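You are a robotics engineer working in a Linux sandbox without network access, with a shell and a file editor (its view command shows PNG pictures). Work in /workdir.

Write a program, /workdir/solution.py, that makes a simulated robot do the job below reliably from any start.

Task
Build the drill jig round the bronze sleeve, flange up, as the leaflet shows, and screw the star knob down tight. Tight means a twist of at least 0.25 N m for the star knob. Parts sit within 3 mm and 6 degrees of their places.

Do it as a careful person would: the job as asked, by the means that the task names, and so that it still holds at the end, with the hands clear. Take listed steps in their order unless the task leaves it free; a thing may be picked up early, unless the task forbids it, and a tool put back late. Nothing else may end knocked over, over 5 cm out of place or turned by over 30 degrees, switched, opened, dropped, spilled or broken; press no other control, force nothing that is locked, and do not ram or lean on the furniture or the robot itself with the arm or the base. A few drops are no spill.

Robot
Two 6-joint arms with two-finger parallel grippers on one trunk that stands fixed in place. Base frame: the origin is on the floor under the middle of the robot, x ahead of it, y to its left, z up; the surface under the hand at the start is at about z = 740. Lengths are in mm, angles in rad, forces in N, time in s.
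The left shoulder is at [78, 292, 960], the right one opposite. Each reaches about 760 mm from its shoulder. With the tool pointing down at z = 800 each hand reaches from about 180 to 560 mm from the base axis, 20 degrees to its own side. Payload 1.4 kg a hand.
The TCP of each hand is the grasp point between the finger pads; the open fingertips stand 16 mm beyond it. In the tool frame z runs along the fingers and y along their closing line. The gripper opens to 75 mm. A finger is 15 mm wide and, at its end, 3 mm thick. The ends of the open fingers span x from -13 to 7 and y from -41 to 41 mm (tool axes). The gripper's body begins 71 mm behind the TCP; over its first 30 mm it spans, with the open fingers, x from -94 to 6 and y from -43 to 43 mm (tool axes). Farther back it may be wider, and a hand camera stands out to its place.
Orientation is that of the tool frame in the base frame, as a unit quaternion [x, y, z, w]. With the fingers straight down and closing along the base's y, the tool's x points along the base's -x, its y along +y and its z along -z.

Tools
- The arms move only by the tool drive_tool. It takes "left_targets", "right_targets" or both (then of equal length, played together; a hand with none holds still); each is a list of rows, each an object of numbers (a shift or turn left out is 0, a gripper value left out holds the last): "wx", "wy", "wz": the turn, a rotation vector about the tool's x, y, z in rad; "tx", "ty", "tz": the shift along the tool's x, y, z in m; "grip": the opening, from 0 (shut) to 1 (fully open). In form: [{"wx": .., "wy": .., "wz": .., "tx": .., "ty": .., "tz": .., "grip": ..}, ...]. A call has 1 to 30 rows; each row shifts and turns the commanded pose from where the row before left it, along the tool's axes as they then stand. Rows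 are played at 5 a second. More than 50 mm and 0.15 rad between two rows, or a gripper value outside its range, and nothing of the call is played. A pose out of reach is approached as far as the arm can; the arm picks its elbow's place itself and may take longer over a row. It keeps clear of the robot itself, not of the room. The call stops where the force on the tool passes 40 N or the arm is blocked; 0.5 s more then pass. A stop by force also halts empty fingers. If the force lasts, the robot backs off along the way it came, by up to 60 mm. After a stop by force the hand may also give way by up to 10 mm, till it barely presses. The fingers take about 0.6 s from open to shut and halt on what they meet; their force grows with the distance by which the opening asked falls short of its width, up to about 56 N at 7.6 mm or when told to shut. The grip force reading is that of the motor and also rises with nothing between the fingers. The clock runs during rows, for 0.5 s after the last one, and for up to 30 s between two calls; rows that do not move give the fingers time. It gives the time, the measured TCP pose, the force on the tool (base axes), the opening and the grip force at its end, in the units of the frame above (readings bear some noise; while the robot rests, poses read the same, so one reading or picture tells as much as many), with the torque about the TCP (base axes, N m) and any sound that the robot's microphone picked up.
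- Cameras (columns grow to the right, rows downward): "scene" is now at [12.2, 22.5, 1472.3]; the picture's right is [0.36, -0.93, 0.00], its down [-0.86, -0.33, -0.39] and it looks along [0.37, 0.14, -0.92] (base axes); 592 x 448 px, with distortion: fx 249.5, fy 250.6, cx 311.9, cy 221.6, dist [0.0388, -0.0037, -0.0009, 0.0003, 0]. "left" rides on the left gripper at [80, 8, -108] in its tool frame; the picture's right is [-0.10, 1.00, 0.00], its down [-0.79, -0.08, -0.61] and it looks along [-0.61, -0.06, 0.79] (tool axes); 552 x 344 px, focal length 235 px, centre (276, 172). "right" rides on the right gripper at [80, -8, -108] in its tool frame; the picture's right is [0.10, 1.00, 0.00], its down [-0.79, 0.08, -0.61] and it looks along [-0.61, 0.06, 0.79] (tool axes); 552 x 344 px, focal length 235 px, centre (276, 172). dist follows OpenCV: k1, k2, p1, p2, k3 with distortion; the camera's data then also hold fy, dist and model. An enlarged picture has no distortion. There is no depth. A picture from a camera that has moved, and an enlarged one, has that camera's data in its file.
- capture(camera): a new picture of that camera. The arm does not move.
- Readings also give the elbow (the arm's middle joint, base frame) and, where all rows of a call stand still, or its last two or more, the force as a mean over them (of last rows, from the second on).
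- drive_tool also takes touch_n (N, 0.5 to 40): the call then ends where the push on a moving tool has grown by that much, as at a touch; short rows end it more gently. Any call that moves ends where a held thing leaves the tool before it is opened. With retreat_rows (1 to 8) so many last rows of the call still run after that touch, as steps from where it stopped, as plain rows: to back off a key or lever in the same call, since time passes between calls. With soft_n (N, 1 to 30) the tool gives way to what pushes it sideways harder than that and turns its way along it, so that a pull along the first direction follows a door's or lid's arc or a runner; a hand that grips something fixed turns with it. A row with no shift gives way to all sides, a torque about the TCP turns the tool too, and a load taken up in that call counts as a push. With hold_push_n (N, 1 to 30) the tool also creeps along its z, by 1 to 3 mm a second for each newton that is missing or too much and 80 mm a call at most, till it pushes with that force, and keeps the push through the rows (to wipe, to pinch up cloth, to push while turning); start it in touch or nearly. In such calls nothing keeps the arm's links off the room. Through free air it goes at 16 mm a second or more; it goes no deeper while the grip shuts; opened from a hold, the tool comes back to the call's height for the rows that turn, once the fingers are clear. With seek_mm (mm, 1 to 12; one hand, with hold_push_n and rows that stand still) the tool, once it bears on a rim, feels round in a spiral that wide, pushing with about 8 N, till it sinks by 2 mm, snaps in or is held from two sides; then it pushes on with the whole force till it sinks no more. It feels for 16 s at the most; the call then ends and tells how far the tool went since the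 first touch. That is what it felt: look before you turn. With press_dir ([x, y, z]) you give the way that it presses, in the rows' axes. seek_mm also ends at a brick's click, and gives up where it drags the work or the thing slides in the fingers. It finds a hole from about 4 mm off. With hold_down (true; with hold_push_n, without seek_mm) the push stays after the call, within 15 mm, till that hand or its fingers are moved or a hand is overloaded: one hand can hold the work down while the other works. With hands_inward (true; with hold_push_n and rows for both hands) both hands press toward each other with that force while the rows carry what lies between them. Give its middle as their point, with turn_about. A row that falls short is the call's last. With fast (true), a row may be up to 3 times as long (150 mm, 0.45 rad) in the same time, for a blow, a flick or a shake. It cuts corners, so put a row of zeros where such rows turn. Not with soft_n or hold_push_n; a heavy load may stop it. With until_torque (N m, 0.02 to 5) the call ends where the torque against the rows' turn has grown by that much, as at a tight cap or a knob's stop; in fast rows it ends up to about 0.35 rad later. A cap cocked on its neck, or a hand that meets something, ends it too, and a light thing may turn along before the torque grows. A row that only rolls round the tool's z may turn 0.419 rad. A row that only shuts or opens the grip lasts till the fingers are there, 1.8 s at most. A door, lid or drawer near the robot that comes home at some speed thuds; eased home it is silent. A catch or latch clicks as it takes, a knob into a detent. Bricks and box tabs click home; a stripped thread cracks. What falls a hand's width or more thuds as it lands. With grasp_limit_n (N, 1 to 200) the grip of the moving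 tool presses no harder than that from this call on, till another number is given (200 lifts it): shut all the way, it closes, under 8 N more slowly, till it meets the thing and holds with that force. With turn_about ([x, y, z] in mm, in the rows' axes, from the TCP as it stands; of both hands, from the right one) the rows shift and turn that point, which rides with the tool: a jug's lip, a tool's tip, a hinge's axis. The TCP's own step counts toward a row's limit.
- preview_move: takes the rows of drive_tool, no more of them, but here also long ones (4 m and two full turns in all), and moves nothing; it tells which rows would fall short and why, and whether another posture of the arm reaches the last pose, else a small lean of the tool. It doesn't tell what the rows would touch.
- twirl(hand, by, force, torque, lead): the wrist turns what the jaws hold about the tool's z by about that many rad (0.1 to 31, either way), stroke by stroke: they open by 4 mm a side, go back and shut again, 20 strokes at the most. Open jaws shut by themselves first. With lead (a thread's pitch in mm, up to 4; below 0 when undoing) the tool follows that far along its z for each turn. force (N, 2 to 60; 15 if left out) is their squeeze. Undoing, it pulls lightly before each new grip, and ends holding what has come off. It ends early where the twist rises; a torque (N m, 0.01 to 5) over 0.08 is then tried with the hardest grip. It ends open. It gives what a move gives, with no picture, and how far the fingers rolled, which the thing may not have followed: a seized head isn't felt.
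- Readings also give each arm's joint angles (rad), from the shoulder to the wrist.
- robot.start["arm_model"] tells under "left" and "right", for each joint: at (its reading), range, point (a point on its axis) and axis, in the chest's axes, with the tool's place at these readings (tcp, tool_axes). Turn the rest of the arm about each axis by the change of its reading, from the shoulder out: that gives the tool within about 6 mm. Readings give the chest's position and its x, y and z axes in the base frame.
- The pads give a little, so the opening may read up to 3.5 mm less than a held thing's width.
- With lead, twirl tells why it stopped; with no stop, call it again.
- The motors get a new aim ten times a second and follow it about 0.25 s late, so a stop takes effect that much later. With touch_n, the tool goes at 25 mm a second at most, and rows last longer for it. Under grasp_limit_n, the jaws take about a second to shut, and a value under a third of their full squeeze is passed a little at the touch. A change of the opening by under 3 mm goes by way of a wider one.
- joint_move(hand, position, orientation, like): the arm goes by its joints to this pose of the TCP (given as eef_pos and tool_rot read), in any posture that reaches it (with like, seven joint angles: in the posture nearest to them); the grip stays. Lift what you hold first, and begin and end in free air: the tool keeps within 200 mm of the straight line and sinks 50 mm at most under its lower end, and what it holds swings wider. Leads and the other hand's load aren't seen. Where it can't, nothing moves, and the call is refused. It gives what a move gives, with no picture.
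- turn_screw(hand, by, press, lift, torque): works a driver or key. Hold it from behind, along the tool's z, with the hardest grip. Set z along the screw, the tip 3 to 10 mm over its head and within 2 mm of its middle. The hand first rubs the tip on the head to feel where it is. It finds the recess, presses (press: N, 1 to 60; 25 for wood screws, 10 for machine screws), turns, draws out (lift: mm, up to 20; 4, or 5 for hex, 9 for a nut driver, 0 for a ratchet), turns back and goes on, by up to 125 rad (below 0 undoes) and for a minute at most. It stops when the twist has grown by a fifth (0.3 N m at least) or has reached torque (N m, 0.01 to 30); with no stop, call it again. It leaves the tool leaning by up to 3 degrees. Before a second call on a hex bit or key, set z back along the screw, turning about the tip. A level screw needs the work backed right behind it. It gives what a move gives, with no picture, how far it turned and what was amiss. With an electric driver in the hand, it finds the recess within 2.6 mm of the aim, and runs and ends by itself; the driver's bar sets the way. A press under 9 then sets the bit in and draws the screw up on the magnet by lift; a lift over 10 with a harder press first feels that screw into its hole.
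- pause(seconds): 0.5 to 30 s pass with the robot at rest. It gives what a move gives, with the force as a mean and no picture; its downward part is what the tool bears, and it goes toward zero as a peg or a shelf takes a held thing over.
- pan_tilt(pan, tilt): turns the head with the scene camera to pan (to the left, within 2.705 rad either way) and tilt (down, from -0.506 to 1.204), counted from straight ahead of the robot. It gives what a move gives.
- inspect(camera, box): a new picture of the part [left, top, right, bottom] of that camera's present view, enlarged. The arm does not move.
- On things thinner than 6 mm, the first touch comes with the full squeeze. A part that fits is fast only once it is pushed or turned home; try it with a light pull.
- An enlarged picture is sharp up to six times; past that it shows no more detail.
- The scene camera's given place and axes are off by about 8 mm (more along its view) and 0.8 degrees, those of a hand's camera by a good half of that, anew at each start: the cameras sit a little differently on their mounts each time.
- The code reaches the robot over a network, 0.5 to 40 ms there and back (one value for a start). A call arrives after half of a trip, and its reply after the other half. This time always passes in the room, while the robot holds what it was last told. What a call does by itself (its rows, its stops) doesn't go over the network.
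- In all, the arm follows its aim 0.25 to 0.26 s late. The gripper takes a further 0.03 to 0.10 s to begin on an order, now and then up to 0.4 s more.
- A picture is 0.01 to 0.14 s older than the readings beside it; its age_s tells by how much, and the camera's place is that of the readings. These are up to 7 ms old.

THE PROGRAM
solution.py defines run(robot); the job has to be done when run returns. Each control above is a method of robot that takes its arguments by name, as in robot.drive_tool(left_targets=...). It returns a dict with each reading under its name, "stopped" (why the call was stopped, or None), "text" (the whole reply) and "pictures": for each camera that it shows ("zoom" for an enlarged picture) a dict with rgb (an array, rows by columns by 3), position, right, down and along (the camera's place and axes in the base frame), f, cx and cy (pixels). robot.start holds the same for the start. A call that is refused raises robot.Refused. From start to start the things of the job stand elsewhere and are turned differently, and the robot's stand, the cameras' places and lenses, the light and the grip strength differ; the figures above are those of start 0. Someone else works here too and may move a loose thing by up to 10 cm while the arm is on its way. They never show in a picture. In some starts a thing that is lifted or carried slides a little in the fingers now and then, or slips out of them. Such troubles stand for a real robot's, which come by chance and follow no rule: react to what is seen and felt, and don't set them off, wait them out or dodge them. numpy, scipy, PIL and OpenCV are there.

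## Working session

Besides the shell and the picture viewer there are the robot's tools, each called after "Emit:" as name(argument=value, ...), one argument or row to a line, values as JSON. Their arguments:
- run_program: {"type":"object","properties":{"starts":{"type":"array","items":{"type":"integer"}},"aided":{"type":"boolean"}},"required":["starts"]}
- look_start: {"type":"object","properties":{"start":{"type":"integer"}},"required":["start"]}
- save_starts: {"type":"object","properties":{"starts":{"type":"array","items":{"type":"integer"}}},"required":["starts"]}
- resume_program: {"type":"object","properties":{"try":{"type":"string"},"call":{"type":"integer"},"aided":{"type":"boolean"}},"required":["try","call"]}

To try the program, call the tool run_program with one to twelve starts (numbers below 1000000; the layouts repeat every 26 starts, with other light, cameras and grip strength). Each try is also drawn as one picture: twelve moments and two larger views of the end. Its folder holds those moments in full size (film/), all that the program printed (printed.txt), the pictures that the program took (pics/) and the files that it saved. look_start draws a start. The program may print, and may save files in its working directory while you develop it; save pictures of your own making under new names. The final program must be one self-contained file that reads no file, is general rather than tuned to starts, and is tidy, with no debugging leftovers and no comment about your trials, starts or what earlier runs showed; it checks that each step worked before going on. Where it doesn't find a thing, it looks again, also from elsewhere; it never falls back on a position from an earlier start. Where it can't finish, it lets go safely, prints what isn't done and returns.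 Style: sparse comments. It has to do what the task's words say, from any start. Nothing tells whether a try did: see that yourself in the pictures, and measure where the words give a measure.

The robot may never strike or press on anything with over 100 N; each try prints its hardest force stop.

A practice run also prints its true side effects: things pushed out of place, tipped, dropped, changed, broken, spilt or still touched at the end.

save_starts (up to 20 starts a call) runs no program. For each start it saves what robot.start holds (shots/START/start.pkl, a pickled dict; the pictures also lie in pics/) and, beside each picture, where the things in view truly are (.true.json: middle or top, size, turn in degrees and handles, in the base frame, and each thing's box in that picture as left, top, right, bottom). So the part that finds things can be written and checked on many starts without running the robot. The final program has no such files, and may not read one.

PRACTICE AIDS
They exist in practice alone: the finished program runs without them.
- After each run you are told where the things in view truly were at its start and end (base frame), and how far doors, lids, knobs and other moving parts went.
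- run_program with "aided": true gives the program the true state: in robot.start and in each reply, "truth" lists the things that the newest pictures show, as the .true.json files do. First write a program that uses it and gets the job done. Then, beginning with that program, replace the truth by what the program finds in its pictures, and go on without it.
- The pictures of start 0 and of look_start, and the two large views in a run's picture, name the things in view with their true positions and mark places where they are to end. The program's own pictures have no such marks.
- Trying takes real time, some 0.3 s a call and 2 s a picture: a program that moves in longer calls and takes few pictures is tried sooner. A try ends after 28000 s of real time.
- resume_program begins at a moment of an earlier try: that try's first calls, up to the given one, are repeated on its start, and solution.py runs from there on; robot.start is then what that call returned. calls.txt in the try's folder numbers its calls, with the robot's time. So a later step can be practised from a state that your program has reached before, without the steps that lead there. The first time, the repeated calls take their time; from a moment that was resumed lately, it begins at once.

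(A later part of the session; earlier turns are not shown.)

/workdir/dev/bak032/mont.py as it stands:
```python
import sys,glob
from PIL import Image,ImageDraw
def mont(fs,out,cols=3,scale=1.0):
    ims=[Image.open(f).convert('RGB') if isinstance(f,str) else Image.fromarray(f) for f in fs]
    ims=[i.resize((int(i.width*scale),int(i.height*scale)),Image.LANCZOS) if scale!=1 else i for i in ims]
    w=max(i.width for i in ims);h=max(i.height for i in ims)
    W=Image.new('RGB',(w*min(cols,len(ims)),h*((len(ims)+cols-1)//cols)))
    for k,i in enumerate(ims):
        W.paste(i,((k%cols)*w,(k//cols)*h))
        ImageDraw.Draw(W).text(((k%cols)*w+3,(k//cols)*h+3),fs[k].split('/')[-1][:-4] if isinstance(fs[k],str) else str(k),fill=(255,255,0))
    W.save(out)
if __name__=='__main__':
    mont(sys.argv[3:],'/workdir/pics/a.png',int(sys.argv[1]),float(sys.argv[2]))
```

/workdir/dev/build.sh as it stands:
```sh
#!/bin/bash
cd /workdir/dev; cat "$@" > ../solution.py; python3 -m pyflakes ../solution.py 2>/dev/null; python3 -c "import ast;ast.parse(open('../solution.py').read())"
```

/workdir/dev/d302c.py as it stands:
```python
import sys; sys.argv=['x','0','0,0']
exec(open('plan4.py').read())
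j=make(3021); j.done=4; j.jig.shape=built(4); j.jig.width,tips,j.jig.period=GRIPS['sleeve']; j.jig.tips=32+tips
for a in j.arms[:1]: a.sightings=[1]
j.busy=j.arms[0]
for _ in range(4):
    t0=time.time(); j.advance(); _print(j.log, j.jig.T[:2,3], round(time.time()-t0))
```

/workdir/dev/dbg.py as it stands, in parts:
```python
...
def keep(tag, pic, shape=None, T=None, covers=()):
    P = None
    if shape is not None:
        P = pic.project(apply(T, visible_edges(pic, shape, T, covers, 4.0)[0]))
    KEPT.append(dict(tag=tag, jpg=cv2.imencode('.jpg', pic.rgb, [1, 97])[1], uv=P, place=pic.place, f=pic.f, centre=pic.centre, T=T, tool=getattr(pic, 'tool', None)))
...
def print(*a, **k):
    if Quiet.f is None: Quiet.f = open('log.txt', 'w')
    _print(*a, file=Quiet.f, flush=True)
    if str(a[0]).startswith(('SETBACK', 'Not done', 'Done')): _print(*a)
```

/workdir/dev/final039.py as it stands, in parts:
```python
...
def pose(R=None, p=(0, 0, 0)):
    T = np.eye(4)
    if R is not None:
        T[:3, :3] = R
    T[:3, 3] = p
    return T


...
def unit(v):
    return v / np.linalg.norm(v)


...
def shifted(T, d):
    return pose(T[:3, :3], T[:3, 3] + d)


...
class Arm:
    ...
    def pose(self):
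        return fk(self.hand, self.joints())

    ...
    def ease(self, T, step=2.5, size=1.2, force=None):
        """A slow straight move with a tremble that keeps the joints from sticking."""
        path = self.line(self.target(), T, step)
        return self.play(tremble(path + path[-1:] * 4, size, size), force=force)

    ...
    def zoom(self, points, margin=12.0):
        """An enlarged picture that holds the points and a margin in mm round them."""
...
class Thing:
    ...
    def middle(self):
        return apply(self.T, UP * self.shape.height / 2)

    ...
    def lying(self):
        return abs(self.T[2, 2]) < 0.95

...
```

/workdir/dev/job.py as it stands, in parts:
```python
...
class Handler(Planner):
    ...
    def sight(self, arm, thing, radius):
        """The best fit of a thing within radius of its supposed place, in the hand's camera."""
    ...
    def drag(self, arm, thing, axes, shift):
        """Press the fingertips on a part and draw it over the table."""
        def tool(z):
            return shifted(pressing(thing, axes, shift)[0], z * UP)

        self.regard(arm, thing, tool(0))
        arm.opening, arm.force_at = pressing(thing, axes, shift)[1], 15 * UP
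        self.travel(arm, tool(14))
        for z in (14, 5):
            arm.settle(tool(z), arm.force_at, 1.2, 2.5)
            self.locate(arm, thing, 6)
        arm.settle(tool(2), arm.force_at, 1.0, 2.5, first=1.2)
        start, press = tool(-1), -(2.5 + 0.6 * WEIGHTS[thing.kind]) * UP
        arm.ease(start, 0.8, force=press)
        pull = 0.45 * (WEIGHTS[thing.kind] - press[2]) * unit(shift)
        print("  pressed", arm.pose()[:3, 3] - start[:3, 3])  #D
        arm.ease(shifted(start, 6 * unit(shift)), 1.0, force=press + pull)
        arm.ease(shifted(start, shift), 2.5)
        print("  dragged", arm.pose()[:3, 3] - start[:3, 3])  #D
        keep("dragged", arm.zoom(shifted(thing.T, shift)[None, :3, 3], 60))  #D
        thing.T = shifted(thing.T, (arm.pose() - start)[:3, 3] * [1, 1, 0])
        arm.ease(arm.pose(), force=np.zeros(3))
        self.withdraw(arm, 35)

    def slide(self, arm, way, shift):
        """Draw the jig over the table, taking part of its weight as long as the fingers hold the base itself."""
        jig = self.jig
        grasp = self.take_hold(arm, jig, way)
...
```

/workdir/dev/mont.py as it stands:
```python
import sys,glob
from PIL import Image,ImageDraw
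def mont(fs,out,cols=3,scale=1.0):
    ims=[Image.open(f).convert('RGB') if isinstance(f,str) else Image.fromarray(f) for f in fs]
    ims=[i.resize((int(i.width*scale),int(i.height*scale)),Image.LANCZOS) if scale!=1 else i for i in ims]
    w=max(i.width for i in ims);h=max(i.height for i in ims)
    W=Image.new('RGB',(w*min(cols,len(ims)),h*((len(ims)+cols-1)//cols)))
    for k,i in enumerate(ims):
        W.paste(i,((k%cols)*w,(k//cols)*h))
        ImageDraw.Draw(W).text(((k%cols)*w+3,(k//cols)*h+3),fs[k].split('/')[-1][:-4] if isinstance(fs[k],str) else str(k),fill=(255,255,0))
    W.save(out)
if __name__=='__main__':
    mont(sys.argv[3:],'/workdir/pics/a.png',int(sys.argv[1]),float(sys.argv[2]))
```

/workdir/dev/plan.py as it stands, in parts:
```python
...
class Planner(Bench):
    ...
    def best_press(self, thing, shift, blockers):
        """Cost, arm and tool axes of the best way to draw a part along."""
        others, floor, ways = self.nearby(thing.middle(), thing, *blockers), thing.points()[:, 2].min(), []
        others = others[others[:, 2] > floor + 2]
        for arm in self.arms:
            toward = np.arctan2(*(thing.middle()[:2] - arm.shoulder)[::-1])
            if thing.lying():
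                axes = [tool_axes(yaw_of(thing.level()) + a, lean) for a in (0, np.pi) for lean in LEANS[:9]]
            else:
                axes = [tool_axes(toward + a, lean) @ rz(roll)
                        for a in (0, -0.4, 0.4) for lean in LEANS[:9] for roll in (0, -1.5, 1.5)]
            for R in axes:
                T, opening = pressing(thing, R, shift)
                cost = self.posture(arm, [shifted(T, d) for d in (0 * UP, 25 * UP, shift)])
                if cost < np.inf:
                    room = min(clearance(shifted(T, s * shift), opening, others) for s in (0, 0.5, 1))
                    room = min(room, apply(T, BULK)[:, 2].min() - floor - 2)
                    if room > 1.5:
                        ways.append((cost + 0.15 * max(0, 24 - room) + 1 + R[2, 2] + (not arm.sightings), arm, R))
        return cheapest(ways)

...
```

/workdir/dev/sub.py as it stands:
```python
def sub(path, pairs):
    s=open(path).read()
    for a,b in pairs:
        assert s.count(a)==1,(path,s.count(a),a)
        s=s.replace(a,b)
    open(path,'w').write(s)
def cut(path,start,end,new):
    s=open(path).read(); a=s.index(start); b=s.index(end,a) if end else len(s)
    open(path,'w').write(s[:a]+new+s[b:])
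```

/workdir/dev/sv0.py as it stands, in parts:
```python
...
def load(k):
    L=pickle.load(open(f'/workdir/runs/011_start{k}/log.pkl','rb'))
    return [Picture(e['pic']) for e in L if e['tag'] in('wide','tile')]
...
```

```bash
cd /workdir/dev; grep -n -A14 "^drag plate" ../runs/037_start276/log.txt | cut -c1-220 | head -40; cat kv.py; python3 - <<'E'
import pickle
K=pickle.load(open('/workdir/runs/037_start276/kept.pkl','rb'))
print([(i,k['tag']) for i,k in enumerate(K) if 'drag' in k['tag'] or 'plate' in k['tag']])
E
cat arm.py
```

```text
100:drag plate left cost 2.5 [-73.91  30.61   0.  ] [ 0.34 -0.05 -0.94] []
101-  locate plate 0.85 408 [621.09 220.37 742.36] [2.75 0.01 2.61] 
102-  locate plate 0.81 402 [621.2  219.05 742.89] [ 0.11 -1.32  0.53] 
103-  locate plate 0.82 364 [621.2  218.61 743.01] [ 0.   -0.44  0.12] 
104-  pressed [-2.76  1.43 -1.05]
105-STOP 601.2 stopped in row 20 (left hand): the force on the tool passed its limit at 40 N (the readings are from after the stop); the commanded pose is now the measured one []
106-  dragged [-53.87  17.76  -9.61]
107-STOCK [('leaflet', 739, 148), ('base', 401, 201), ('holder', 503, -116), ('plate', 613, 217), ('knob', 680, -80), ('collar', 488, 50), ('bush', 484, 109), ('bush', 361, 12)] missing []
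108:drag plate left cost 2.3 [-77.78  77.78   0.  ] [ 0.4  -0.25 -0.88] []
109-  locate plate 0.84 495 [609.63 220.96 741.81] [-3.61  4.1   2.11] 
110-  locate plate 0.87 622 [609.91 223.33 742.91] [0.27 2.37 1.11] 
111-  locate plate 0.89 610 [609.4  222.51 742.96] [-0.51 -0.82  0.05] 
112-  pressed [-2.93  0.73 -4.98]
113-  dragged [-88.11  82.51  -5.69]
114-STOCK [('leaflet', 739, 148), ('base', 401, 201), ('holder', 503, -116), ('plate', 525, 296), ('knob', 680, -80), ('collar', 488, 50), ('bush', 484, 109), ('bush', 361, 12)] missing []
115-  locate plate 0.83 396 [521.68 301.06 741.54] [-3.71  4.58  2.11] 
116-plate left cost 0.5 [10.  0.] False t 723.3
117-  locate plate 0.81 461 [521.71 301.42 742.23] [0.04 0.36 0.69] 
118-  locate plate 0.77 485 [521.98 300.21 742.78] [ 0.26 -1.21  0.55] 
119-  at grasp [-0.87  0.58 -0.92]
120-  width 49.7 55.9
121-  load 0.75 444 [ 0.59  0.09 -0.91] [ 0.46 -0.77 -0.11] 49.7
122-  load 0.76 454 [-0.25 -0.05  0.48] [0.07 0.34 0.13] 49.7
"""kv.py RUN pattern|indices... : montage of kept pictures with fitted edges"""
import sys,pickle,glob,cv2,numpy as np,re
from mont import mont
from PIL import Image,ImageDraw
run=sorted(glob.glob('/workdir/runs/'+sys.argv[1]+'*'))[-1] if not sys.argv[1].endswith('$') else '/workdir/runs/'+sys.argv[1][:-1]
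K=pickle.load(open(run+'/kept.pkl','rb'))
if len(sys.argv)==2: print(' '.join('%d:%s'%(i,k['tag'].replace(' ','_')) for i,k in enumerate(K))); sys.exit()
cols,scale=int(sys.argv[2]),float(sys.argv[3]); ims=[]
for a in sys.argv[4:]:
    raw=a.endswith('r'); a=a.rstrip('r'); k=K[int(a)]; im=cv2.imdecode(k['jpg'],1)
    im=(255*np.clip(im/max(np.percentile(im,99),1),0,1)**.7).astype('u1'); im=cv2.resize(im,None,fx=scale,fy=scale,interpolation=cv2.INTER_AREA if scale<1 else cv2.INTER_CUBIC)
    if k['uv'] is not None and not raw:
        for u,v in k['uv']*scale:
            if 0<=u<im.shape[1] and 0<=v<im.shape[0]: im[int(v),int(u)]=(0,255,0)
    cv2.putText(im,a+' '+k['tag'],(16,14),0,.45,(255,255,0),1); ims.append(im)
mont(ims,'/workdir/pics/a.png',cols)
[(54, 'locate plate'), (55, 'locate plate'), (56, 'locate plate'), (57, 'dragged'), (58, 'locate plate'), (59, 'locate plate'), (60, 'locate plate'), (61, 'dragged'), (62, 'locate plate'), (63, 'locate plate'), (64, 'locate plate'), (65, 'load plate'), (66, 'load plate'), (69, 'load plate')]


# ---- One arm ----

TABLE = 740.0
MOUNT = {"left": pose(rot([-0.49606, -0.54801, 1.60175]), [79.8, 7.7, -108.3]),
         "right": pose(rot([-0.53347, -0.48423, 1.4158]), [79.8, -7.7, -108.3])}
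FRICTION = np.array([5, 13, 13, 9, 8, 7]) * 1e-3
STIFFNESS = np.array([80, 80, 80, 10, 10, 10]) * 1e3
SHAKE = FRICTION * [1, 1, -1, 1, 1, 1]


class Setback(Exception):
    """A step went wrong in a way that calls for a new look and another go."""


def blend(A, B, s):
    return pose(A[:3, :3] @ rot(s * rotvec(A[:3, :3].T @ B[:3, :3])), A[:3, 3] + s * (B[:3, 3] - A[:3, 3]))


def shifted(T, d):
    return pose(T[:3, :3], T[:3, 3] + d)


def angle_between(A, B):
    return np.linalg.norm(rotvec(A[:3, :3].T @ B[:3, :3]))


def steps_between(A, B, step, turn):
    return int(max(1, np.ceil(np.linalg.norm(B[:3, 3] - A[:3, 3]) / step), np.ceil(angle_between(A, B) / turn)))


def tremble(path, first, last):
    """The path with a dither about the size of the joints' friction."""
    sizes = np.linspace(first, last, len(path))
    return [q + SHAKE * size * (-1) ** k for k, (q, size) in enumerate(zip(path, sizes))] + path[-1:] * 2


class Arm:
    """One arm. Its methods take and give true poses; `offsets` are what its joint readings lack."""

    def __init__(self, robot, hand):
        self.robot, self.hand = robot, hand
        self.shoulder = np.array([60.0, 300.0 * SIDE[hand]])
        self.offsets, self.mount = np.zeros(6), MOUNT[hand]
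        self.finger_mount, self.sightings = None, []
        self.reply = robot.start
        self.opening, self.load = 75, None
        self.force, self.force_at = np.zeros(3), np.zeros(3)
        self.resync()

    def read_pose(self):
        return pose(Rot.from_quat(self.reply[self.hand + "_tool_rot"]).as_matrix(), self.reply[self.hand + "_eef_pos"])

    def read_joints(self):
        return ik(self.hand, self.read_pose(), STRETCHED)

    def resync(self):
        self.order, self.trim, self.force = self.read_pose(), np.zeros(6), np.zeros(3)
        self.aim = self.joints()

    def check_order(self):
        """In free air the arm rests near its order; if it does not, a stop has left the robot with another one."""
        free = fk(self.hand, self.read_joints() + self.lead(self.aim, self.force))
        if steps_between(self.order, free, 30, 0.08) > 1:
            print("ORDER", self.order[:3, 3] - free[:3, 3], angle_between(self.order, free))  #D
            self.order, self.trim = free, np.zeros(6)
            self.play([self.aim] * 4)

    def joints(self):
        return self.read_joints() + self.offsets

    def pose(self):
        return fk(self.hand, self.joints())

    def target(self):
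        return fk(self.hand, self.aim)

    def width(self):
        return self.reply[self.hand + "_gripper_width"]

    def solve(self, T, slack=0.02):
        q = ik(self.hand, T)
        if q is None:
            return None
        low, high = np.minimum(q, q - self.offsets), np.maximum(q, q - self.offsets)
        in_range = np.all(low > Q_LOW + slack) and np.all(high < Q_HIGH - slack)
        return q if in_range and self.trunk_room(q) > 0 else None

    def trunk_room(self, q):
        """How far the hand is from the zone where the robot guards its own frame."""
        P = apply(fk(self.hand, q - self.offsets), hand_shape(75).skin)
        return (P[:, 0] + 0.6 * np.maximum(P[:, 2] - 900, 0)).min() - 170

    def nearest(self, T, elbow=STRETCHED):
        low, high = Q_LOW + np.maximum(self.offsets, 0), Q_HIGH + np.minimum(self.offsets, 0)
        return np.clip(ik(self.hand, T, elbow), low, high)

    def lead(self, q, force):
        """How far the soft joints must be led past q to exert that force at the tool's point force_at."""
        P, axes, T = chain(self.hand, q)
        return np.cross(axes, apply(T, self.force_at) - P) @ force / STIFFNESS

    def play(self, path, opening=None, force=None, **options):
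        """Drive through a list of joint angles, one row each, while the exerted force goes over to a new one."""
        if opening is not None:
            self.opening = opening
        forces = np.linspace(self.force, self.force if force is None else force, max(len(path) - 3, 2))
        self.force = forces[-1]
        orders = []
        for k, q in enumerate(path):
            last = orders[-1] if orders else self.order
            lead = self.lead(q, forces[min(k, len(forces) - 1)])
            goal = fk(self.hand, np.clip(q - self.offsets + self.trim + lead, Q_LOW, Q_HIGH))
            n = steps_between(last, goal, 48, 0.145)
            orders += [blend(last, goal, k / n) for k in range(1, n + 1)]
        for first in range(0, len(orders), 30):
            rows = []
            for T in orders[first:first + 30]:
                D = inv(self.order) @ T
                values = np.r_[rotvec(D[:3, :3]), D[:3, 3] / 1000, self.opening / 75]
                rows.append(dict(zip(("wx", "wy", "wz", "tx", "ty", "tz", "grip"), map(float, values))))
                self.order = T
            self.reply = self.robot.drive_tool(**{self.hand + "_targets": rows}, **options)
            trace(self)  #D
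            if self.reply["stopped"] or "out of reach" in self.reply["text"]:
                print("STOP", self.reply["clock"], self.reply["stopped"], [l for l in self.reply["text"].split("\n") if "reach" in l])  #D
                if not self.reply["stopped"]:
                    self.reply = self.robot.pause(seconds=1)
                self.resync()
                if self.load and "left the tool" in self.reply["text"]:
                    raise Setback(f"the {self.load.thing.kind} slipped out")
                return False
        self.aim = path[-1]
        return True

    def line(self, A, B, step, elbow=STRETCHED):
        n = steps_between(A, B, step, 0.1)
        return [self.nearest(blend(A, B, k / n), elbow) for k in range(1, n + 1)]

    def straight(self, T, step=20.0, **options):
        return self.play(self.line(self.target(), T, step), **options)

    def ease(self, T, step=2.5, size=1.2, force=None):
        """A slow straight move with a tremble that keeps the joints from sticking."""
        path = self.line(self.target(), T, step)
        return self.play(tremble(path + path[-1:] * 4, size, size), force=force)

    def settle(self, T, tip=(0, 0, 0), within=0.6, level=2.0, first=2.4):
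        """Come to rest at T, till the point tip of the tool is that near its place sideways and in height."""
        q = self.nearest(T)
        T = fk(self.hand, q)
        path = self.line(self.target(), T, 10) + tremble([q] * int(first * 5), first, 0.5)
        for _ in range(7):
            if not self.play(path):
                return False
            now = self.pose()
            miss = apply(now, tip) - apply(T, tip)
            turn = angle_between(now, T)
            if np.hypot(*miss[:2]) < within and abs(miss[2]) < level and turn < 0.015:
                break
            self.trim = np.clip(self.trim + 0.8 * (q - self.joints()), -0.1, 0.1)
            path = tremble([q] * 4, 1.3, 0.9)
        SETTLE.append((_, within, *miss, turn, q[2]))  #D
        return True

    def grip(self, opening, **options):
        return self.play([self.aim] * 4, opening, **options)

    def photo(self, box):
        pic = Picture(self.robot.inspect(camera=self.hand, box=[float(v) for v in box])["pictures"]["zoom"])
        pic.joints, pic.tool = self.read_joints(), self.pose()
        pic.place = pic.tool @ self.mount
        return pic

    def zoom(self, points, margin=12.0):
        """An enlarged picture that holds the points and a margin in mm round them."""
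        local = apply(inv(self.pose() @ self.mount), points)
        depth = np.maximum(local[:, 2:], 30.0)
        uv, pad = [276, 172] + 235 * local[:, :2] / depth, 235 * margin / depth
        frame = np.array([552.0, 344.0])
        low, high = np.clip((uv - pad).min(0), 0, frame), np.clip((uv + pad).max(0), 0, frame)
        size = frame * np.clip(((high - low) / frame).max(), 1 / 6, 1)
        corner = np.clip((low + high - size) / 2, 0, frame - size)
        return self.photo([*corner, *(corner + size)])

    def find_fingers(self):
        """How the camera sits on the gripper, from the open fingers' outlines."""
        pic = self.photo([156, 100, 396, 250])
        pic.place = MOUNT[self.hand]
        fingers = Shape()
        fingers.lines = hand_shape(75).lines
        fits = [fit_shape(pic, fingers, T, [4, 4, 4, 0.004, 0.004, 0.004], reach=10, prior=np.eye(4))
                for _, T in scan(pic, fingers, [pose(p=[0, 0, z]) for z in range(-12, 13, 3)], 14)]
        best = max(fits, key=lambda f: f.support, default=NO_FIT)
        print("fingers", self.hand, round(best.support, 2), best.T[:3, 3])  #D
        if best.support > 0.7:
            self.mount = self.finger_mount = inv(best.T) @ MOUNT[self.hand]
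        return best.support > 0.7

    def calibrate(self):
        """Joint offsets that make all sightings show a base that stands still and upright on the table."""
        stands = list({id(s.stand): s.stand for s in self.sightings}.values())

        def mount(x):
            return pose(rot(x[6:9] * 0.005)) @ self.finger_mount

        def misses(x):
            out = [x]
            for s in self.sightings:
                k = 9 + 3 * [id(p) for p in stands].index(id(s.stand))
                T, mm, rad = s.stand
                base = T @ pose(rz(x[k + 2] * rad), [x[k] * mm, x[k + 1] * mm, 0])
                D = inv(base) @ fk(self.hand, s.joints + x[:6] * 0.035) @ mount(x) @ s.in_camera
                out.append(s.weight @ np.r_[apply(D, 60 * UP) - 60 * UP, rotvec(D[:3, :3])])
            return np.concatenate(out)

        found = least_squares(misses, np.zeros(9 + 3 * len(stands)), loss="soft_l1", f_scale=2.0)
        self.aim = self.aim + found.x[:6] * 0.035 - self.offsets
        self.offsets, self.mount = found.x[:6] * 0.035, mount(found.x)
        return np.abs(found.fun[len(found.x):]).max()
```

```bash
cd /workdir/dev; python3 kv.py '037_start276$' 3 0.9 55 56 57r 59 60 61r
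```

```text
(no output)
```

View /workdir/pics/a.png

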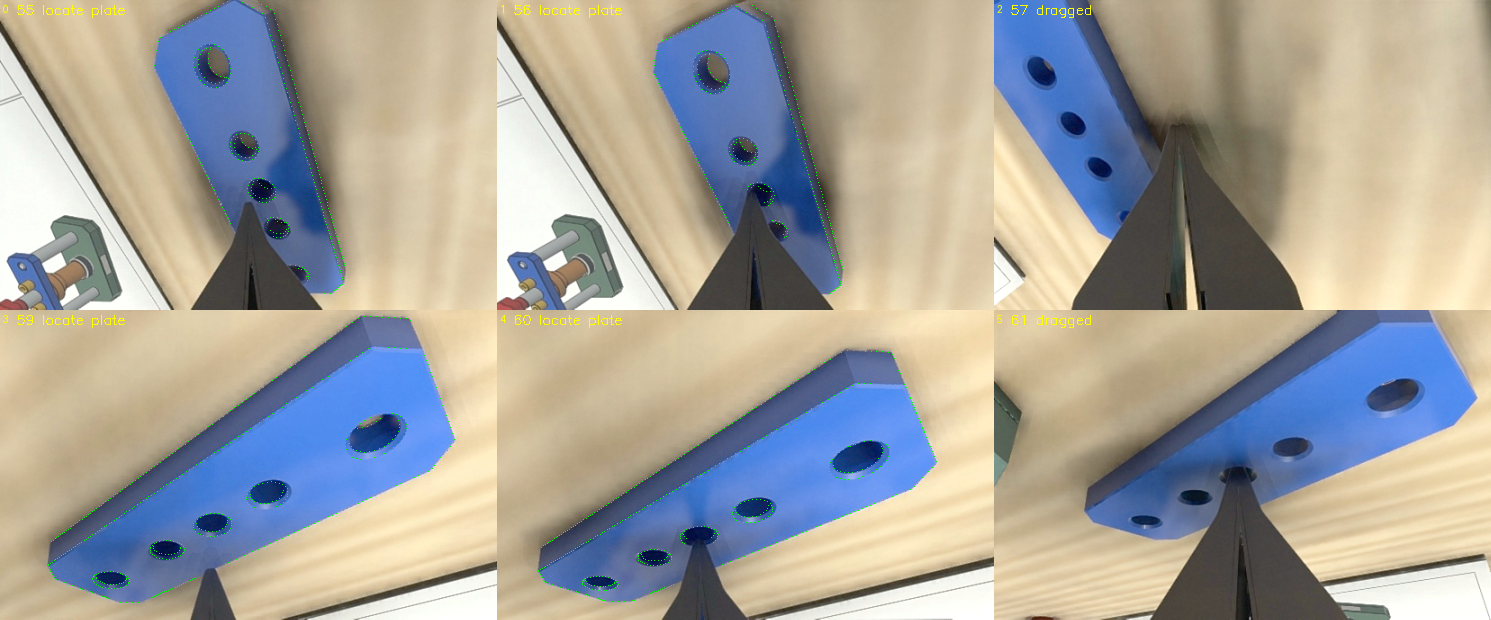

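```bash
cd /workdir/dev; python3 - <<'E'
from sub import *
sub('plan.py',[('''                    if room > 1.5:
                        ways.append((cost + 0.15''','''                    # A corner of the fingertips catches in a bore; their flat end slides over it.
                    cost += 5 * max(0.33 - abs(R[2, 0]), 0) * (not thing.lying())
                    if room > 1.5:
                        ways.append((cost + 0.15''')])
sub('job.py',[('''        arm.ease(shifted(start, 6 * unit(shift)), 1.0, force=press + pull)
        arm.ease(shifted(start, shift), 2.5)
        print("  dragged", arm.pose()[:3, 3] - start[:3, 3])  #D
        keep("dragged", arm.zoom(shifted(thing.T, shift)[None, :3, 3], 60))  #D
        thing.T = shifted(thing.T, (arm.pose() - start)[:3, 3] * [1, 1, 0])
''','''        arm.ease(shifted(start, 6 * unit(shift)), 1.0, force=press + pull)
        origin = thing.middle()
        for share in np.linspace(0, 1, 2 + int(np.linalg.norm(shift) / 17))[1:]:
            moved = arm.ease(shifted(start, share * shift), 2.5)
            thing.T = shifted(thing.T, (origin + (arm.pose() - start)[:3, 3] - thing.middle()) * [1, 1, 0])
            due, fit = thing.middle(), self.sight(arm, thing, 10)
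            thing.T = fit.T if fit.support >= 0.42 else thing.T
            print("  dragged", arm.pose()[:3, 3] - start[:3, 3], thing.middle() - due)  #D
            if not moved or (fit.seen >= 25 and (fit.support < 0.42 or np.hypot(*(thing.middle() - due)[:2]) > 10)):
                break
''')])
E
./build.sh $(cat files.txt); python3 d302c.py; python3 plan5.py 3 jig 11 16
```

```text
['SLIDE'] [420. 200.] 2
['SLIDE', 'DRAG(plate -56,56 lean 36)'] [420. 200.] 1
['SLIDE', 'DRAG(plate -56,56 lean 36)', 'plaL20'] [420. 200.] 0
['SLIDE', 'DRAG(plate -56,56 lean 36)', 'plaL20', 'busL0'] [420. 200.] 1
3 11 14s/3 SLIDE rinL-13 sleL10 [shove base 470,175] pilL36 pilL36 DRAG(plate -101,-42 lean 27) plaL10 busL28 busL36> busL0 colL10 knoL0
3 16 16s/3 SLIDE rinL-13 sleL28 pilL20 pilL36 DRAG(plate -56,56 lean 27) plaL20 [shove base 495,184] SLIDE busL0 busL0 colL10 knoR44> knoL0
```

Emit:
run_program(
  starts=[302,276,323,328],
)

```text
start 302: the program ran to its end; ended at 1640 s after 758 calls; force stops 0; side effects: none; picture: runs/040_start302/film.png
truly, at the start (base frame, mm): jig base middle [486.0, 239.0, 814.0], turned -169.0 degrees; rest ring middle [379.0, 401.0, 746.0], turned 58.0 degrees; guide pillar middle [468.0, -33.0, 796.0], turned -67.0 degrees; drill bush middle [482.0, 115.0, 752.0], turned 135.0 degrees; guide pillar middle [490.0, -84.0, 796.0], turned -67.0 degrees; drill bush middle [359.0, 18.0, 752.0], turned 63.0 degrees; bush plate middle [623.0, 221.0, 746.0], turned 95.0 degrees; clamping collar middle [485.0, 56.0, 753.0], turned -82.0 degrees; star knob middle [677.0, -74.0, 753.0], turned -83.0 degrees; pillar holder middle [500.0, -110.0, 750.0], turned -67.0 degrees
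truly, at the end (base frame, mm): jig base middle [478.0, 302.0, 814.0], turned -169.0 degrees; rest ring middle [478.0, 302.0, 766.0], turned -36.0 degrees; bronze sleeve middle [478.0, 302.0, 803.0], turned -73.0 degrees; guide pillar middle [533.0, 313.0, 796.0], turned -35.0 degrees; drill bush middle [456.0, 298.0, 847.0], turned 160.0 degrees; guide pillar middle [423.0, 291.0, 796.0], turned -35.0 degrees; drill bush middle [500.0, 306.0, 847.0], turned 148.0 degrees; bush plate middle [478.0, 302.0, 840.0], turned 11.0 degrees; clamping collar middle [478.0, 302.0, 859.0], turned -42.0 degrees; star knob middle [478.0, 302.0, 885.0], turned -44.0 degrees
SETBACK the base is not where it was 150.9 
Done: the jig is built and the knob is tight.

start 276: the program ran to its end; ended at 1569 s after 733 calls; force stops 0; side effects: none; picture: runs/040_start276/film.png
truly, at the start (base frame, mm): jig base middle [486.0, 239.0, 814.0], turned -169.0 degrees; rest ring middle [379.0, 401.0, 746.0], turned 58.0 degrees; guide pillar middle [468.0, -32.0, 796.0], turned -67.0 degrees; drill bush middle [482.0, 115.0, 752.0], turned 135.0 degrees; guide pillar middle [490.0, -84.0, 796.0], turned -67.0 degrees; drill bush middle [359.0, 18.0, 752.0], turned 63.0 degrees; bush plate middle [623.0, 221.0, 746.0], turned 95.0 degrees; clamping collar middle [485.0, 56.0, 753.0], turned -82.0 degrees; star knob middle [677.0, -74.0, 753.0], turned -83.0 degrees; pillar holder middle [500.0, -110.0, 750.0], turned -67.0 degrees
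truly, at the end (base frame, mm): jig base middle [401.0, 206.0, 814.0], turned -167.0 degrees; rest ring middle [401.0, 206.0, 766.0], turned -20.0 degrees; bronze sleeve middle [401.0, 207.0, 803.0], turned -87.0 degrees; guide pillar middle [456.0, 219.0, 796.0], turned -32.0 degrees; drill bush middle [379.0, 202.0, 847.0], turned -18.0 degrees; guide pillar middle [346.0, 194.0, 796.0], turned -48.0 degrees; drill bush middle [423.0, 212.0, 847.0], turned 89.0 degrees; bush plate middle [401.0, 207.0, 840.0], turned -168.0 degrees; clamping collar middle [401.0, 207.0, 859.0], turned -26.0 degrees; star knob middle [401.0, 206.0, 885.0], turned -58.0 degrees
Done: the jig is built and the knob is tight.

start 323: the program ran to its end; ended at 1237 s after 934 calls; force stops 0; side effects: jig pillar on the floor; picture: runs/040_start323/film.png
truly, at the start (base frame, mm): jig base middle [461.0, 186.0, 814.0], turned -35.0 degrees; rest ring middle [332.0, 323.0, 746.0], turned 63.0 degrees; bronze sleeve middle [363.0, 551.0, 771.0], turned -127.0 degrees; guide pillar middle [612.0, 164.0, 796.0], turned -83.0 degrees; drill bush middle [335.0, 51.0, 752.0], turned -117.0 degrees; guide pillar middle [619.0, 109.0, 796.0], turned -83.0 degrees; drill bush middle [538.0, -18.0, 752.0], turned -75.0 degrees; bush plate middle [580.0, 506.0, 746.0], turned 94.0 degrees; clamping collar middle [478.0, 340.0, 753.0], turned 165.0 degrees; star knob middle [422.0, -27.0, 753.0], turned 168.0 degrees; pillar holder middle [623.0, 81.0, 750.0], turned -83.0 degrees
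truly, at the end (base frame, mm): jig base middle [378.0, 167.0, 814.0], turned -35.0 degrees; rest ring middle [378.0, 166.0, 766.0], turned 13.0 degrees; bronze sleeve middle [377.0, 167.0, 803.0], turned 168.0 degrees; drill bush middle [335.0, 51.0, 752.0], turned -117.0 degrees; guide pillar middle [331.0, 198.0, 796.0], turned -95.0 degrees; drill bush middle [538.0, -18.0, 752.0], turned -75.0 degrees; bush plate middle [580.0, 506.0, 746.0], turned 94.0 degrees; clamping collar middle [478.0, 340.0, 753.0], turned 165.0 degrees; star knob middle [422.0, -27.0, 753.0], turned 168.0 degrees
SETBACK the pillar slipped out 348.6 
SETBACK there is no way to move the pillar 485.7 
SETBACK the pillar is nowhere to be seen 598.4 
SETBACK the pillar is nowhere to be seen 702.5 
SETBACK the pillar is nowhere to be seen 806.9 
SETBACK the pillar is nowhere to be seen 918.2 
SETBACK the pillar is nowhere to be seen 1024.9 
SETBACK the pillar is nowhere to be seen 1129.3 
SETBACK the pillar is nowhere to be seen 1230.6 
Not done, still to be fitted: pillar, plate, bush, bush, collar, knob

start 328: the program ran to its end; ended at 1625 s after 777 calls; force stops 0; side effects: none; picture: runs/040_start328/film.png
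truly, at the start (base frame, mm): jig base middle [486.0, 239.0, 814.0], turned -169.0 degrees; rest ring middle [379.0, 401.0, 746.0], turned 58.0 degrees; guide pillar middle [468.0, -33.0, 796.0], turned -67.0 degrees; drill bush middle [482.0, 115.0, 752.0], turned 135.0 degrees; guide pillar middle [490.0, -84.0, 796.0], turned -67.0 degrees; drill bush middle [359.0, 18.0, 752.0], turned 63.0 degrees; bush plate middle [623.0, 221.0, 746.0], turned 95.0 degrees; clamping collar middle [485.0, 56.0, 753.0], turned -82.0 degrees; star knob middle [677.0, -74.0, 753.0], turned -83.0 degrees; pillar holder middle [500.0, -110.0, 750.0], turned -67.0 degrees
truly, at the end (base frame, mm): jig base middle [449.0, 308.0, 814.0], turned -165.0 degrees; rest ring middle [449.0, 309.0, 766.0], turned 104.0 degrees; bronze sleeve middle [449.0, 308.0, 803.0], turned -67.0 degrees; guide pillar middle [503.0, 323.0, 796.0], turned -30.0 degrees; drill bush middle [426.0, 303.0, 847.0], turned 166.0 degrees; guide pillar middle [395.0, 294.0, 796.0], turned -24.0 degrees; drill bush middle [471.0, 314.0, 847.0], turned 92.0 degrees; bush plate middle [449.0, 308.0, 840.0], turned -165.0 degrees; clamping collar middle [449.0, 308.0, 859.0], turned -35.0 degrees; star knob middle [449.0, 308.0, 885.0], turned -48.0 degrees
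SETBACK the sleeve slipped out 237.7 
Done: the jig is built and the knob is tight.
```

```bash
cd /workdir/dev; grep -h "^slide\|^drag\|^plate\|SETBACK\|pressed\|dragged" ../runs/040_start{302,276,328}/log.txt | cut -c1-150; n=$(grep -n "^pillar" ../runs/040_start323/log.txt | head -1 | cut -d: -f1); sed -n "$n,\$p" ../runs/040_start323/log.txt | cut -c1-330 | head -70; ls ../runs/040_start323
```

```text
slide [-66.03 -10.74   0.  ] left [ 10. -15.] []
slide [-66.03 -10.74   0.  ] left [ 10. -15.] []
SETBACK the base is not where it was 150.9 
drag plate left cost 3.4 [-56.57 -56.57   0.  ] [ 0.46  0.12 -0.88] []
  pressed [-3.69  0.46 -4.82]
  dragged [-15.13 -12.8   -5.77] [ 2.35  0.75 -1.56]
  dragged [-24.14 -21.99  -5.59] [2.35 0.84 0.2 ]
  dragged [-38.86 -34.61  -5.43] [2.3  0.86 0.03]
  dragged [-48.44 -45.98  -5.57] [ 2.24  0.9  -0.09]
  dragged [-58.79 -57.24  -5.68] [ 2.18  0.94 -0.09]
plate left cost 2.0 [0. 0.] False t 655.7
slide [-87.35 -32.46   0.  ] left [ 10. -30.] []
slide [-87.35 -32.46   0.  ] left [ 10. -30.] []
drag plate left cost 2.5 [-77.78  77.78   0.  ] [ 0.4  -0.24 -0.88] []
  pressed [-3.02  0.99 -4.77]
  dragged [-17.14  13.89  -5.24] [ 2.02 -1.32 -1.29]
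  dragged [-30.58  25.25  -4.85] [ 1.97 -1.36  0.32]
  dragged [-39.24  34.29  -5.2 ] [ 1.87 -1.66 -0.31]
  dragged [-51.27  45.83  -5.74] [ 1.94 -1.59 -0.53]
  dragged [-62.16  55.87  -5.7 ] [ 1.99 -1.4   0.13]
  dragged [-73.77  66.69  -5.75] [ 2.02 -1.51 -0.13]
  dragged [-82.81  76.19  -5.81] [ 1.93 -1.54  0.02]
plate left cost 0.4 [10.  0.] False t 605.1
slide [-69.05 -33.2    0.  ] left [ 10. -15.] []
SETBACK the sleeve slipped out 237.7 
drag plate left cost 3.6 [-46.19 -19.13   0.  ] [ 0.57  0.16 -0.81] []
  pressed [-4.4   0.34 -4.41]
  dragged [-21.82  -6.91  -5.47] [ 1.36  0.34 -1.3 ]
  dragged [-36.18 -12.6   -5.09] [ 1.87  0.54 -0.33]
  dragged [-47.05 -17.74  -4.71] [ 2.38  0.74 -0.01]
plate left cost 1.8 [20.  0.] False t 625.2
pillar left cost 0.4 [  28. -165.] False t 305.7
  locate pillar 0.70 242 [603.02 166.95 748.65] [ 0.12 -2.56  1.15] 
  locate pillar 0.70 249 [602.96 168.2  748.82] [-0.05  1.25  0.17] 
  at grasp [ 1.7  -0.58  0.94]
  locate pillar 0.69 278 [601.66 167.43 749.08] [-1.31 -0.77  0.27] 
  at grasp [ 0.74  1.38 -0.88]
  width 19.9 50.6
Setback: the pillar slipped out
SETBACK the pillar slipped out 348.6 
STOCK [('leaflet', 705, 147), ('base', 381, 160), ('holder', 629, 73), ('plate', 586, 501), ('knob', 426, -36), ('pillar', 627, 102), ('collar', 483, 335), ('bush', 544, -27), ('bush', 338, 44)] missing ['pillar']
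STOCK [('leaflet', 705, 147), ('base', 381, 160), ('holder', 629, 73), ('plate', 586, 501), ('knob', 426, -36), ('pillar', 627, 102), ('collar', 483, 335), ('bush', 544, -27), ('bush', 338, 44)] missing ['pillar']
STOCK [('leaflet', 705, 147), ('base', 381, 160), ('holder', 629, 73), ('plate', 586, 501), ('knob', 426, -36), ('pillar', 627, 102), ('collar', 483, 335), ('bush', 544, -27), ('bush', 338, 44), ('pillar', 644, 65, 'LYING')] missing []
  locate pillar 0.75 192 [607.67 110.53 747.82] [-19.27   8.9    3.25] 
pillar left cost 1.0 [ 36. 180.] False t 387.3
  locate pillar 0.75 232 [608.27 112.1  749.1 ] [0.6  1.57 1.28] 
  locate pillar 0.79 238 [607.3  112.34 748.53] [-0.97  0.24 -0.57] 
  at grasp [ 0.89 -0.68  1.25]
  width 20.4 51.4
  load 0.74 242 [0.8  0.29 0.03] [ 0.21 -0.32 -0.06] 20.4
tight travel -0.0
  load 0.78 243 [-0.38 -0.07  0.  ] [-0.05  0.16  0.01] 20.4
  jig 0.85 424 [ 5.62 -0.64 -2.25] [-0.46  0.27]
  part at [ -5.78  -1.17 103.85] [-0.48  0.14 -0.03]
  load 0.74 242 [ 0.04 -0.05  0.09] [-0.09 -0.33  0.03] 20.4
  jig 0.80 336 [-0.97  1.91  0.86] [-0.14  0.09]
  part at [ 1.73 -1.2  23.39] [-0.1  -0.55 -0.12]
  jig 0.83 341 [-1.25  0.27  0.3 ] [-0.26  0.13]
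  part at [ 1.37  0.02 24.5 ] [-0.18 -0.05  0.05]
  jig 0.84 333 [-0.34 -0.37  0.43] [-0.31  0.17]
  part at [ 0.31  0.43 24.51] [-0.04 -0.06  0.14]
  pushed [-1.4   0.16 -6.84] [1.1, -0.6, -2.1] [-0.74  0.  ]
  seat push 2 [-2.03  0.43 -0.61]
  jig 0.85 306 [-0.79  1.08 -0.37] [-0.05  0.13]
  seen 0.82 166 [0.35 0.02 0.03] 2
Setback: there is no way to move the pillar
SETBACK there is no way to move the pillar 485.7 
STOCK [('leaflet', 705, 147), ('base', 381, 160), ('holder', 628, 74), ('plate', 586, 501), ('knob', 426, -36), ('collar', 483, 335), ('bush', 545, -27), ('bush', 338, 44)] missing ['pillar']
STOCK [('leaflet', 705, 147), ('base', 381, 160), ('holder', 628, 74), ('plate', 586, 501), ('knob', 426, -36), ('collar', 483, 335), ('bush', 545, -27), ('bush', 338, 44)] missing ['pillar']
STOCK [('leaflet', 705, 147), ('base', 381, 160), ('holder', 628, 74), ('plate', 586, 501), ('knob', 426, -36), ('collar', 483, 335), ('bush', 545, -27), ('bush', 338, 44)] missing ['pillar']
STOCK [('leaflet', 705, 147), ('base', 381, 160), ('holder', 628, 74), ('plate', 586, 501), ('knob', 426, -36), ('collar', 483, 335), ('bush', 545, -27), ('bush', 338, 44)] missing ['pillar']
STOCK [('leaflet', 705, 147), ('base', 381, 160), ('holder', 628, 74), ('plate', 586, 501), ('knob', 426, -36), ('collar', 483, 335), ('bush', 545, -27), ('bush', 338, 44)] missing ['pillar']
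STOCK [('leaflet', 705, 147), ('base', 381, 160), ('holder', 628, 74), ('plate', 586, 501), ('knob', 426, -36), ('collar', 483, 335), ('bush', 545, -27), ('bush', 338, 44)] missing ['pillar']
STOCK [('leaflet', 705, 147), ('base', 381, 160), ('holder', 628, 74), ('plate', 586, 501), ('knob', 426, -36), ('collar', 483, 335), ('bush', 545, -27), ('bush', 338, 44)] missing ['pillar']
STOCK [('leaflet', 705, 147), ('base', 381, 160), ('holder', 628, 74), ('plate', 586, 501), ('knob', 426, -36), ('collar', 483, 335), ('bush', 545, -27), ('bush', 338, 44)] missing ['pillar']
STOCK [('leaflet', 705, 147), ('base', 381, 160), ('holder', 628, 74), ('plate', 586, 501), ('knob', 426, -36), ('collar', 483, 335), ('bush', 545, -27), ('bush', 338, 44)] missing ['pillar']
STOCK [('leaflet', 705, 147), ('base', 381, 160), ('holder', 628, 74), ('plate', 586, 501), ('knob', 426, -36), ('collar', 483, 335), ('bush', 545, -27), ('bush', 338, 44)] missing ['pillar']
STOCK [('leaflet', 705, 147), ('base', 381, 160), ('holder', 628, 74), ('plate', 586, 501), ('knob', 426, -36), ('collar', 483, 335), ('bush', 545, -27), ('bush', 338, 44)] missing ['pillar']
STOCK [('leaflet', 705, 147), ('base', 381, 160), ('holder', 628, 74), ('plate', 586, 501), ('knob', 426, -36), ('collar', 483, 335), ('bush', 545, -27), ('bush', 338, 44)] missing ['pillar']
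STOCK [('leaflet', 705, 147), ('base', 381, 160), ('holder', 628, 74), ('plate', 586, 501), ('knob', 426, -36), ('collar', 483, 335), ('bush', 545, -27), ('bush', 338, 44)] missing ['pillar']
STOCK [('leaflet', 705, 147), ('base', 381, 160), ('holder', 628, 74), ('plate', 586, 501), ('knob', 426, -36), ('collar', 483, 335), ('bush', 545, -27), ('bush', 338, 44)] missing ['pillar']
Setback: the pillar is nowhere to be seen
SETBACK the pillar is nowhere to be seen 598.4 
STOCK [('leaflet', 705, 147), ('base', 381, 160), ('holder', 628, 74), ('plate', 586, 501), ('knob', 426, -36), ('collar', 483, 335), ('bush', 545, -27), ('bush', 338, 44)] missing ['pillar']
STOCK [('leaflet', 705, 147), ('base', 381, 160), ('holder', 628, 74), ('plate', 586, 501), ('knob', 426, -36), ('collar', 483, 335), ('bush', 545, -27), ('bush', 338, 44)] missing ['pillar']
STOCK [('leaflet', 705, 147), ('base', 381, 160), ('holder', 628, 74), ('plate', 586, 501), ('knob', 426, -36), ('collar', 483, 335), ('bush', 545, -27), ('bush', 338, 44)] missing ['pillar']
STOCK [('leaflet', 705, 147), ('base', 381, 160), ('holder', 628, 74), ('plate', 586, 501), ('knob', 426, -36), ('collar', 483, 335), ('bush', 545, -27), ('bush', 338, 44)] missing ['pillar']
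STOCK [('leaflet', 705, 147), ('base', 381, 160), ('holder', 628, 74), ('plate', 586, 501), ('knob', 426, -36), ('collar', 483, 335), ('bush', 545, -27), ('bush', 338, 44)] missing ['pillar']
STOCK [('leaflet', 705, 147), ('base', 381, 160), ('holder', 628, 74), ('plate', 586, 501), ('knob', 426, -36), ('collar', 483, 335), ('bush', 545, -27), ('bush', 338, 44)] missing ['pillar']
STOCK [('leaflet', 705, 147), ('base', 381, 160), ('holder', 628, 74), ('plate', 586, 501), ('knob', 426, -36), ('collar', 483, 335), ('bush', 545, -27), ('bush', 338, 44)] missing ['pillar']
STOCK [('leaflet', 705, 147), ('base', 381, 160), ('holder', 628, 74), ('plate', 586, 501), ('knob', 426, -36), ('collar', 483, 335), ('bush', 545, -27), ('bush', 338, 44)] missing ['pillar']
STOCK [('leaflet', 705, 147), ('base', 381, 160), ('holder', 628, 74), ('plate', 586, 501), ('knob', 426, -36), ('collar', 483, 335), ('bush', 545, -27), ('bush', 338, 44)] missing ['pillar']
STOCK [('leaflet', 705, 147), ('base', 381, 160), ('holder', 628, 74), ('plate', 586, 501), ('knob', 426, -36), ('collar', 483, 335), ('bush', 545, -27), ('bush', 338, 44)] missing ['pillar']
STOCK [('leaflet', 705, 147), ('base', 381, 160), ('holder', 628, 74), ('plate', 586, 501), ('knob', 426, -36), ('collar', 483, 335), ('bush', 545, -27), ('bush', 338, 44)] missing ['pillar']
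STOCK [('leaflet', 705, 147), ('base', 381, 160), ('holder', 628, 74), ('plate', 586, 501), ('knob', 426, -36), ('collar', 483, 335), ('bush', 545, -27), ('bush', 338, 44)] missing ['pillar']
STOCK [('leaflet', 705, 147), ('base', 381, 160), ('holder', 628, 74), ('plate', 586, 501), ('knob', 426, -36), ('collar', 483, 335), ('bush', 545, -27), ('bush', 338, 44)] missing ['pillar']
STOCK [('leaflet', 705, 147), ('base', 381, 160), ('holder', 628, 74), ('plate', 586, 501), ('knob', 426, -36), ('collar', 483, 335), ('bush', 545, -27), ('bush', 338, 44)] missing ['pillar']
Setback: the pillar is nowhere to be seen
SETBACK the pillar is nowhere to be seen 702.5 
STOCK [('leaflet', 705, 147), ('base', 381, 160), ('holder', 628, 74), ('plate', 586, 501), ('knob', 426, -36), ('collar', 483, 335), ('bush', 544, -27), ('bush', 339, 44)] missing ['pillar']
STOCK [('leaflet', 705, 147), ('base', 381, 160), ('holder', 628, 74), ('plate', 586, 501), ('knob', 426, -36), ('collar', 483, 335), ('bush', 544, -27), ('bush', 339, 44)] missing ['pillar']
calls.txt
film
film.png
kept.pkl
log.txt
pics
printed.txt
solution.py
stat.pkl
stock1.jpg
stock10.jpg
stock100.jpg
stock101.jpg
stock102.jpg
stock103.jpg
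stock11.jpg
stock12.jpg
stock13.jpg
stock14.jpg
stock15.jpg
stock16.jpg
stock17.jpg
stock18.jpg
stock19.jpg
stock2.jpg
stock20.jpg
stock21.jpg
stock22.jpg
stock23.jpg
stock24.jpg
stock25.jpg
stock26.jpg
stock27.jpg
stock28.jpg
stock29.jpg
stock3.jpg
stock30.jpg
stock31.jpg
stock32.jpg
stock33.jpg
stock34.jpg
stock35.jpg
stock36.jpg
stock37.jpg
stock38.jpg
stock39.jpg
stock4.jpg
stock40.jpg
stock41.jpg
stock42.jpg
stock43.jpg
stock44.jpg
stock45.jpg
stock46.jpg
stock47.jpg
stock48.jpg
stock49.jpg
stock5.jpg
stock50.jpg
stock51.jpg
stock52.jpg
stock53.jpg
stock54.jpg
stock55.jpg
stock56.jpg
stock57.jpg
stock58.jpg
stock59.jpg
stock6.jpg
stock60.jpg
stock61.jpg
stock62.jpg
stock63.jpg
stock64.jpg
stock65.jpg
stock66.jpg
stock67.jpg
stock68.jpg
stock69.jpg
stock7.jpg
stock70.jpg
stock71.jpg
stock72.jpg
stock73.jpg
stock74.jpg
stock75.jpg
stock76.jpg
stock77.jpg
stock78.jpg
stock79.jpg
stock8.jpg
stock80.jpg
stock81.jpg
stock82.jpg
stock83.jpg
stock84.jpg
stock85.jpg
stock86.jpg
stock87.jpg
stock88.jpg
stock89.jpg
stock9.jpg
stock90.jpg
stock91.jpg
stock92.jpg
stock93.jpg
stock94.jpg
stock95.jpg
stock96.jpg
stock97.jpg
stock98.jpg
stock99.jpg
```

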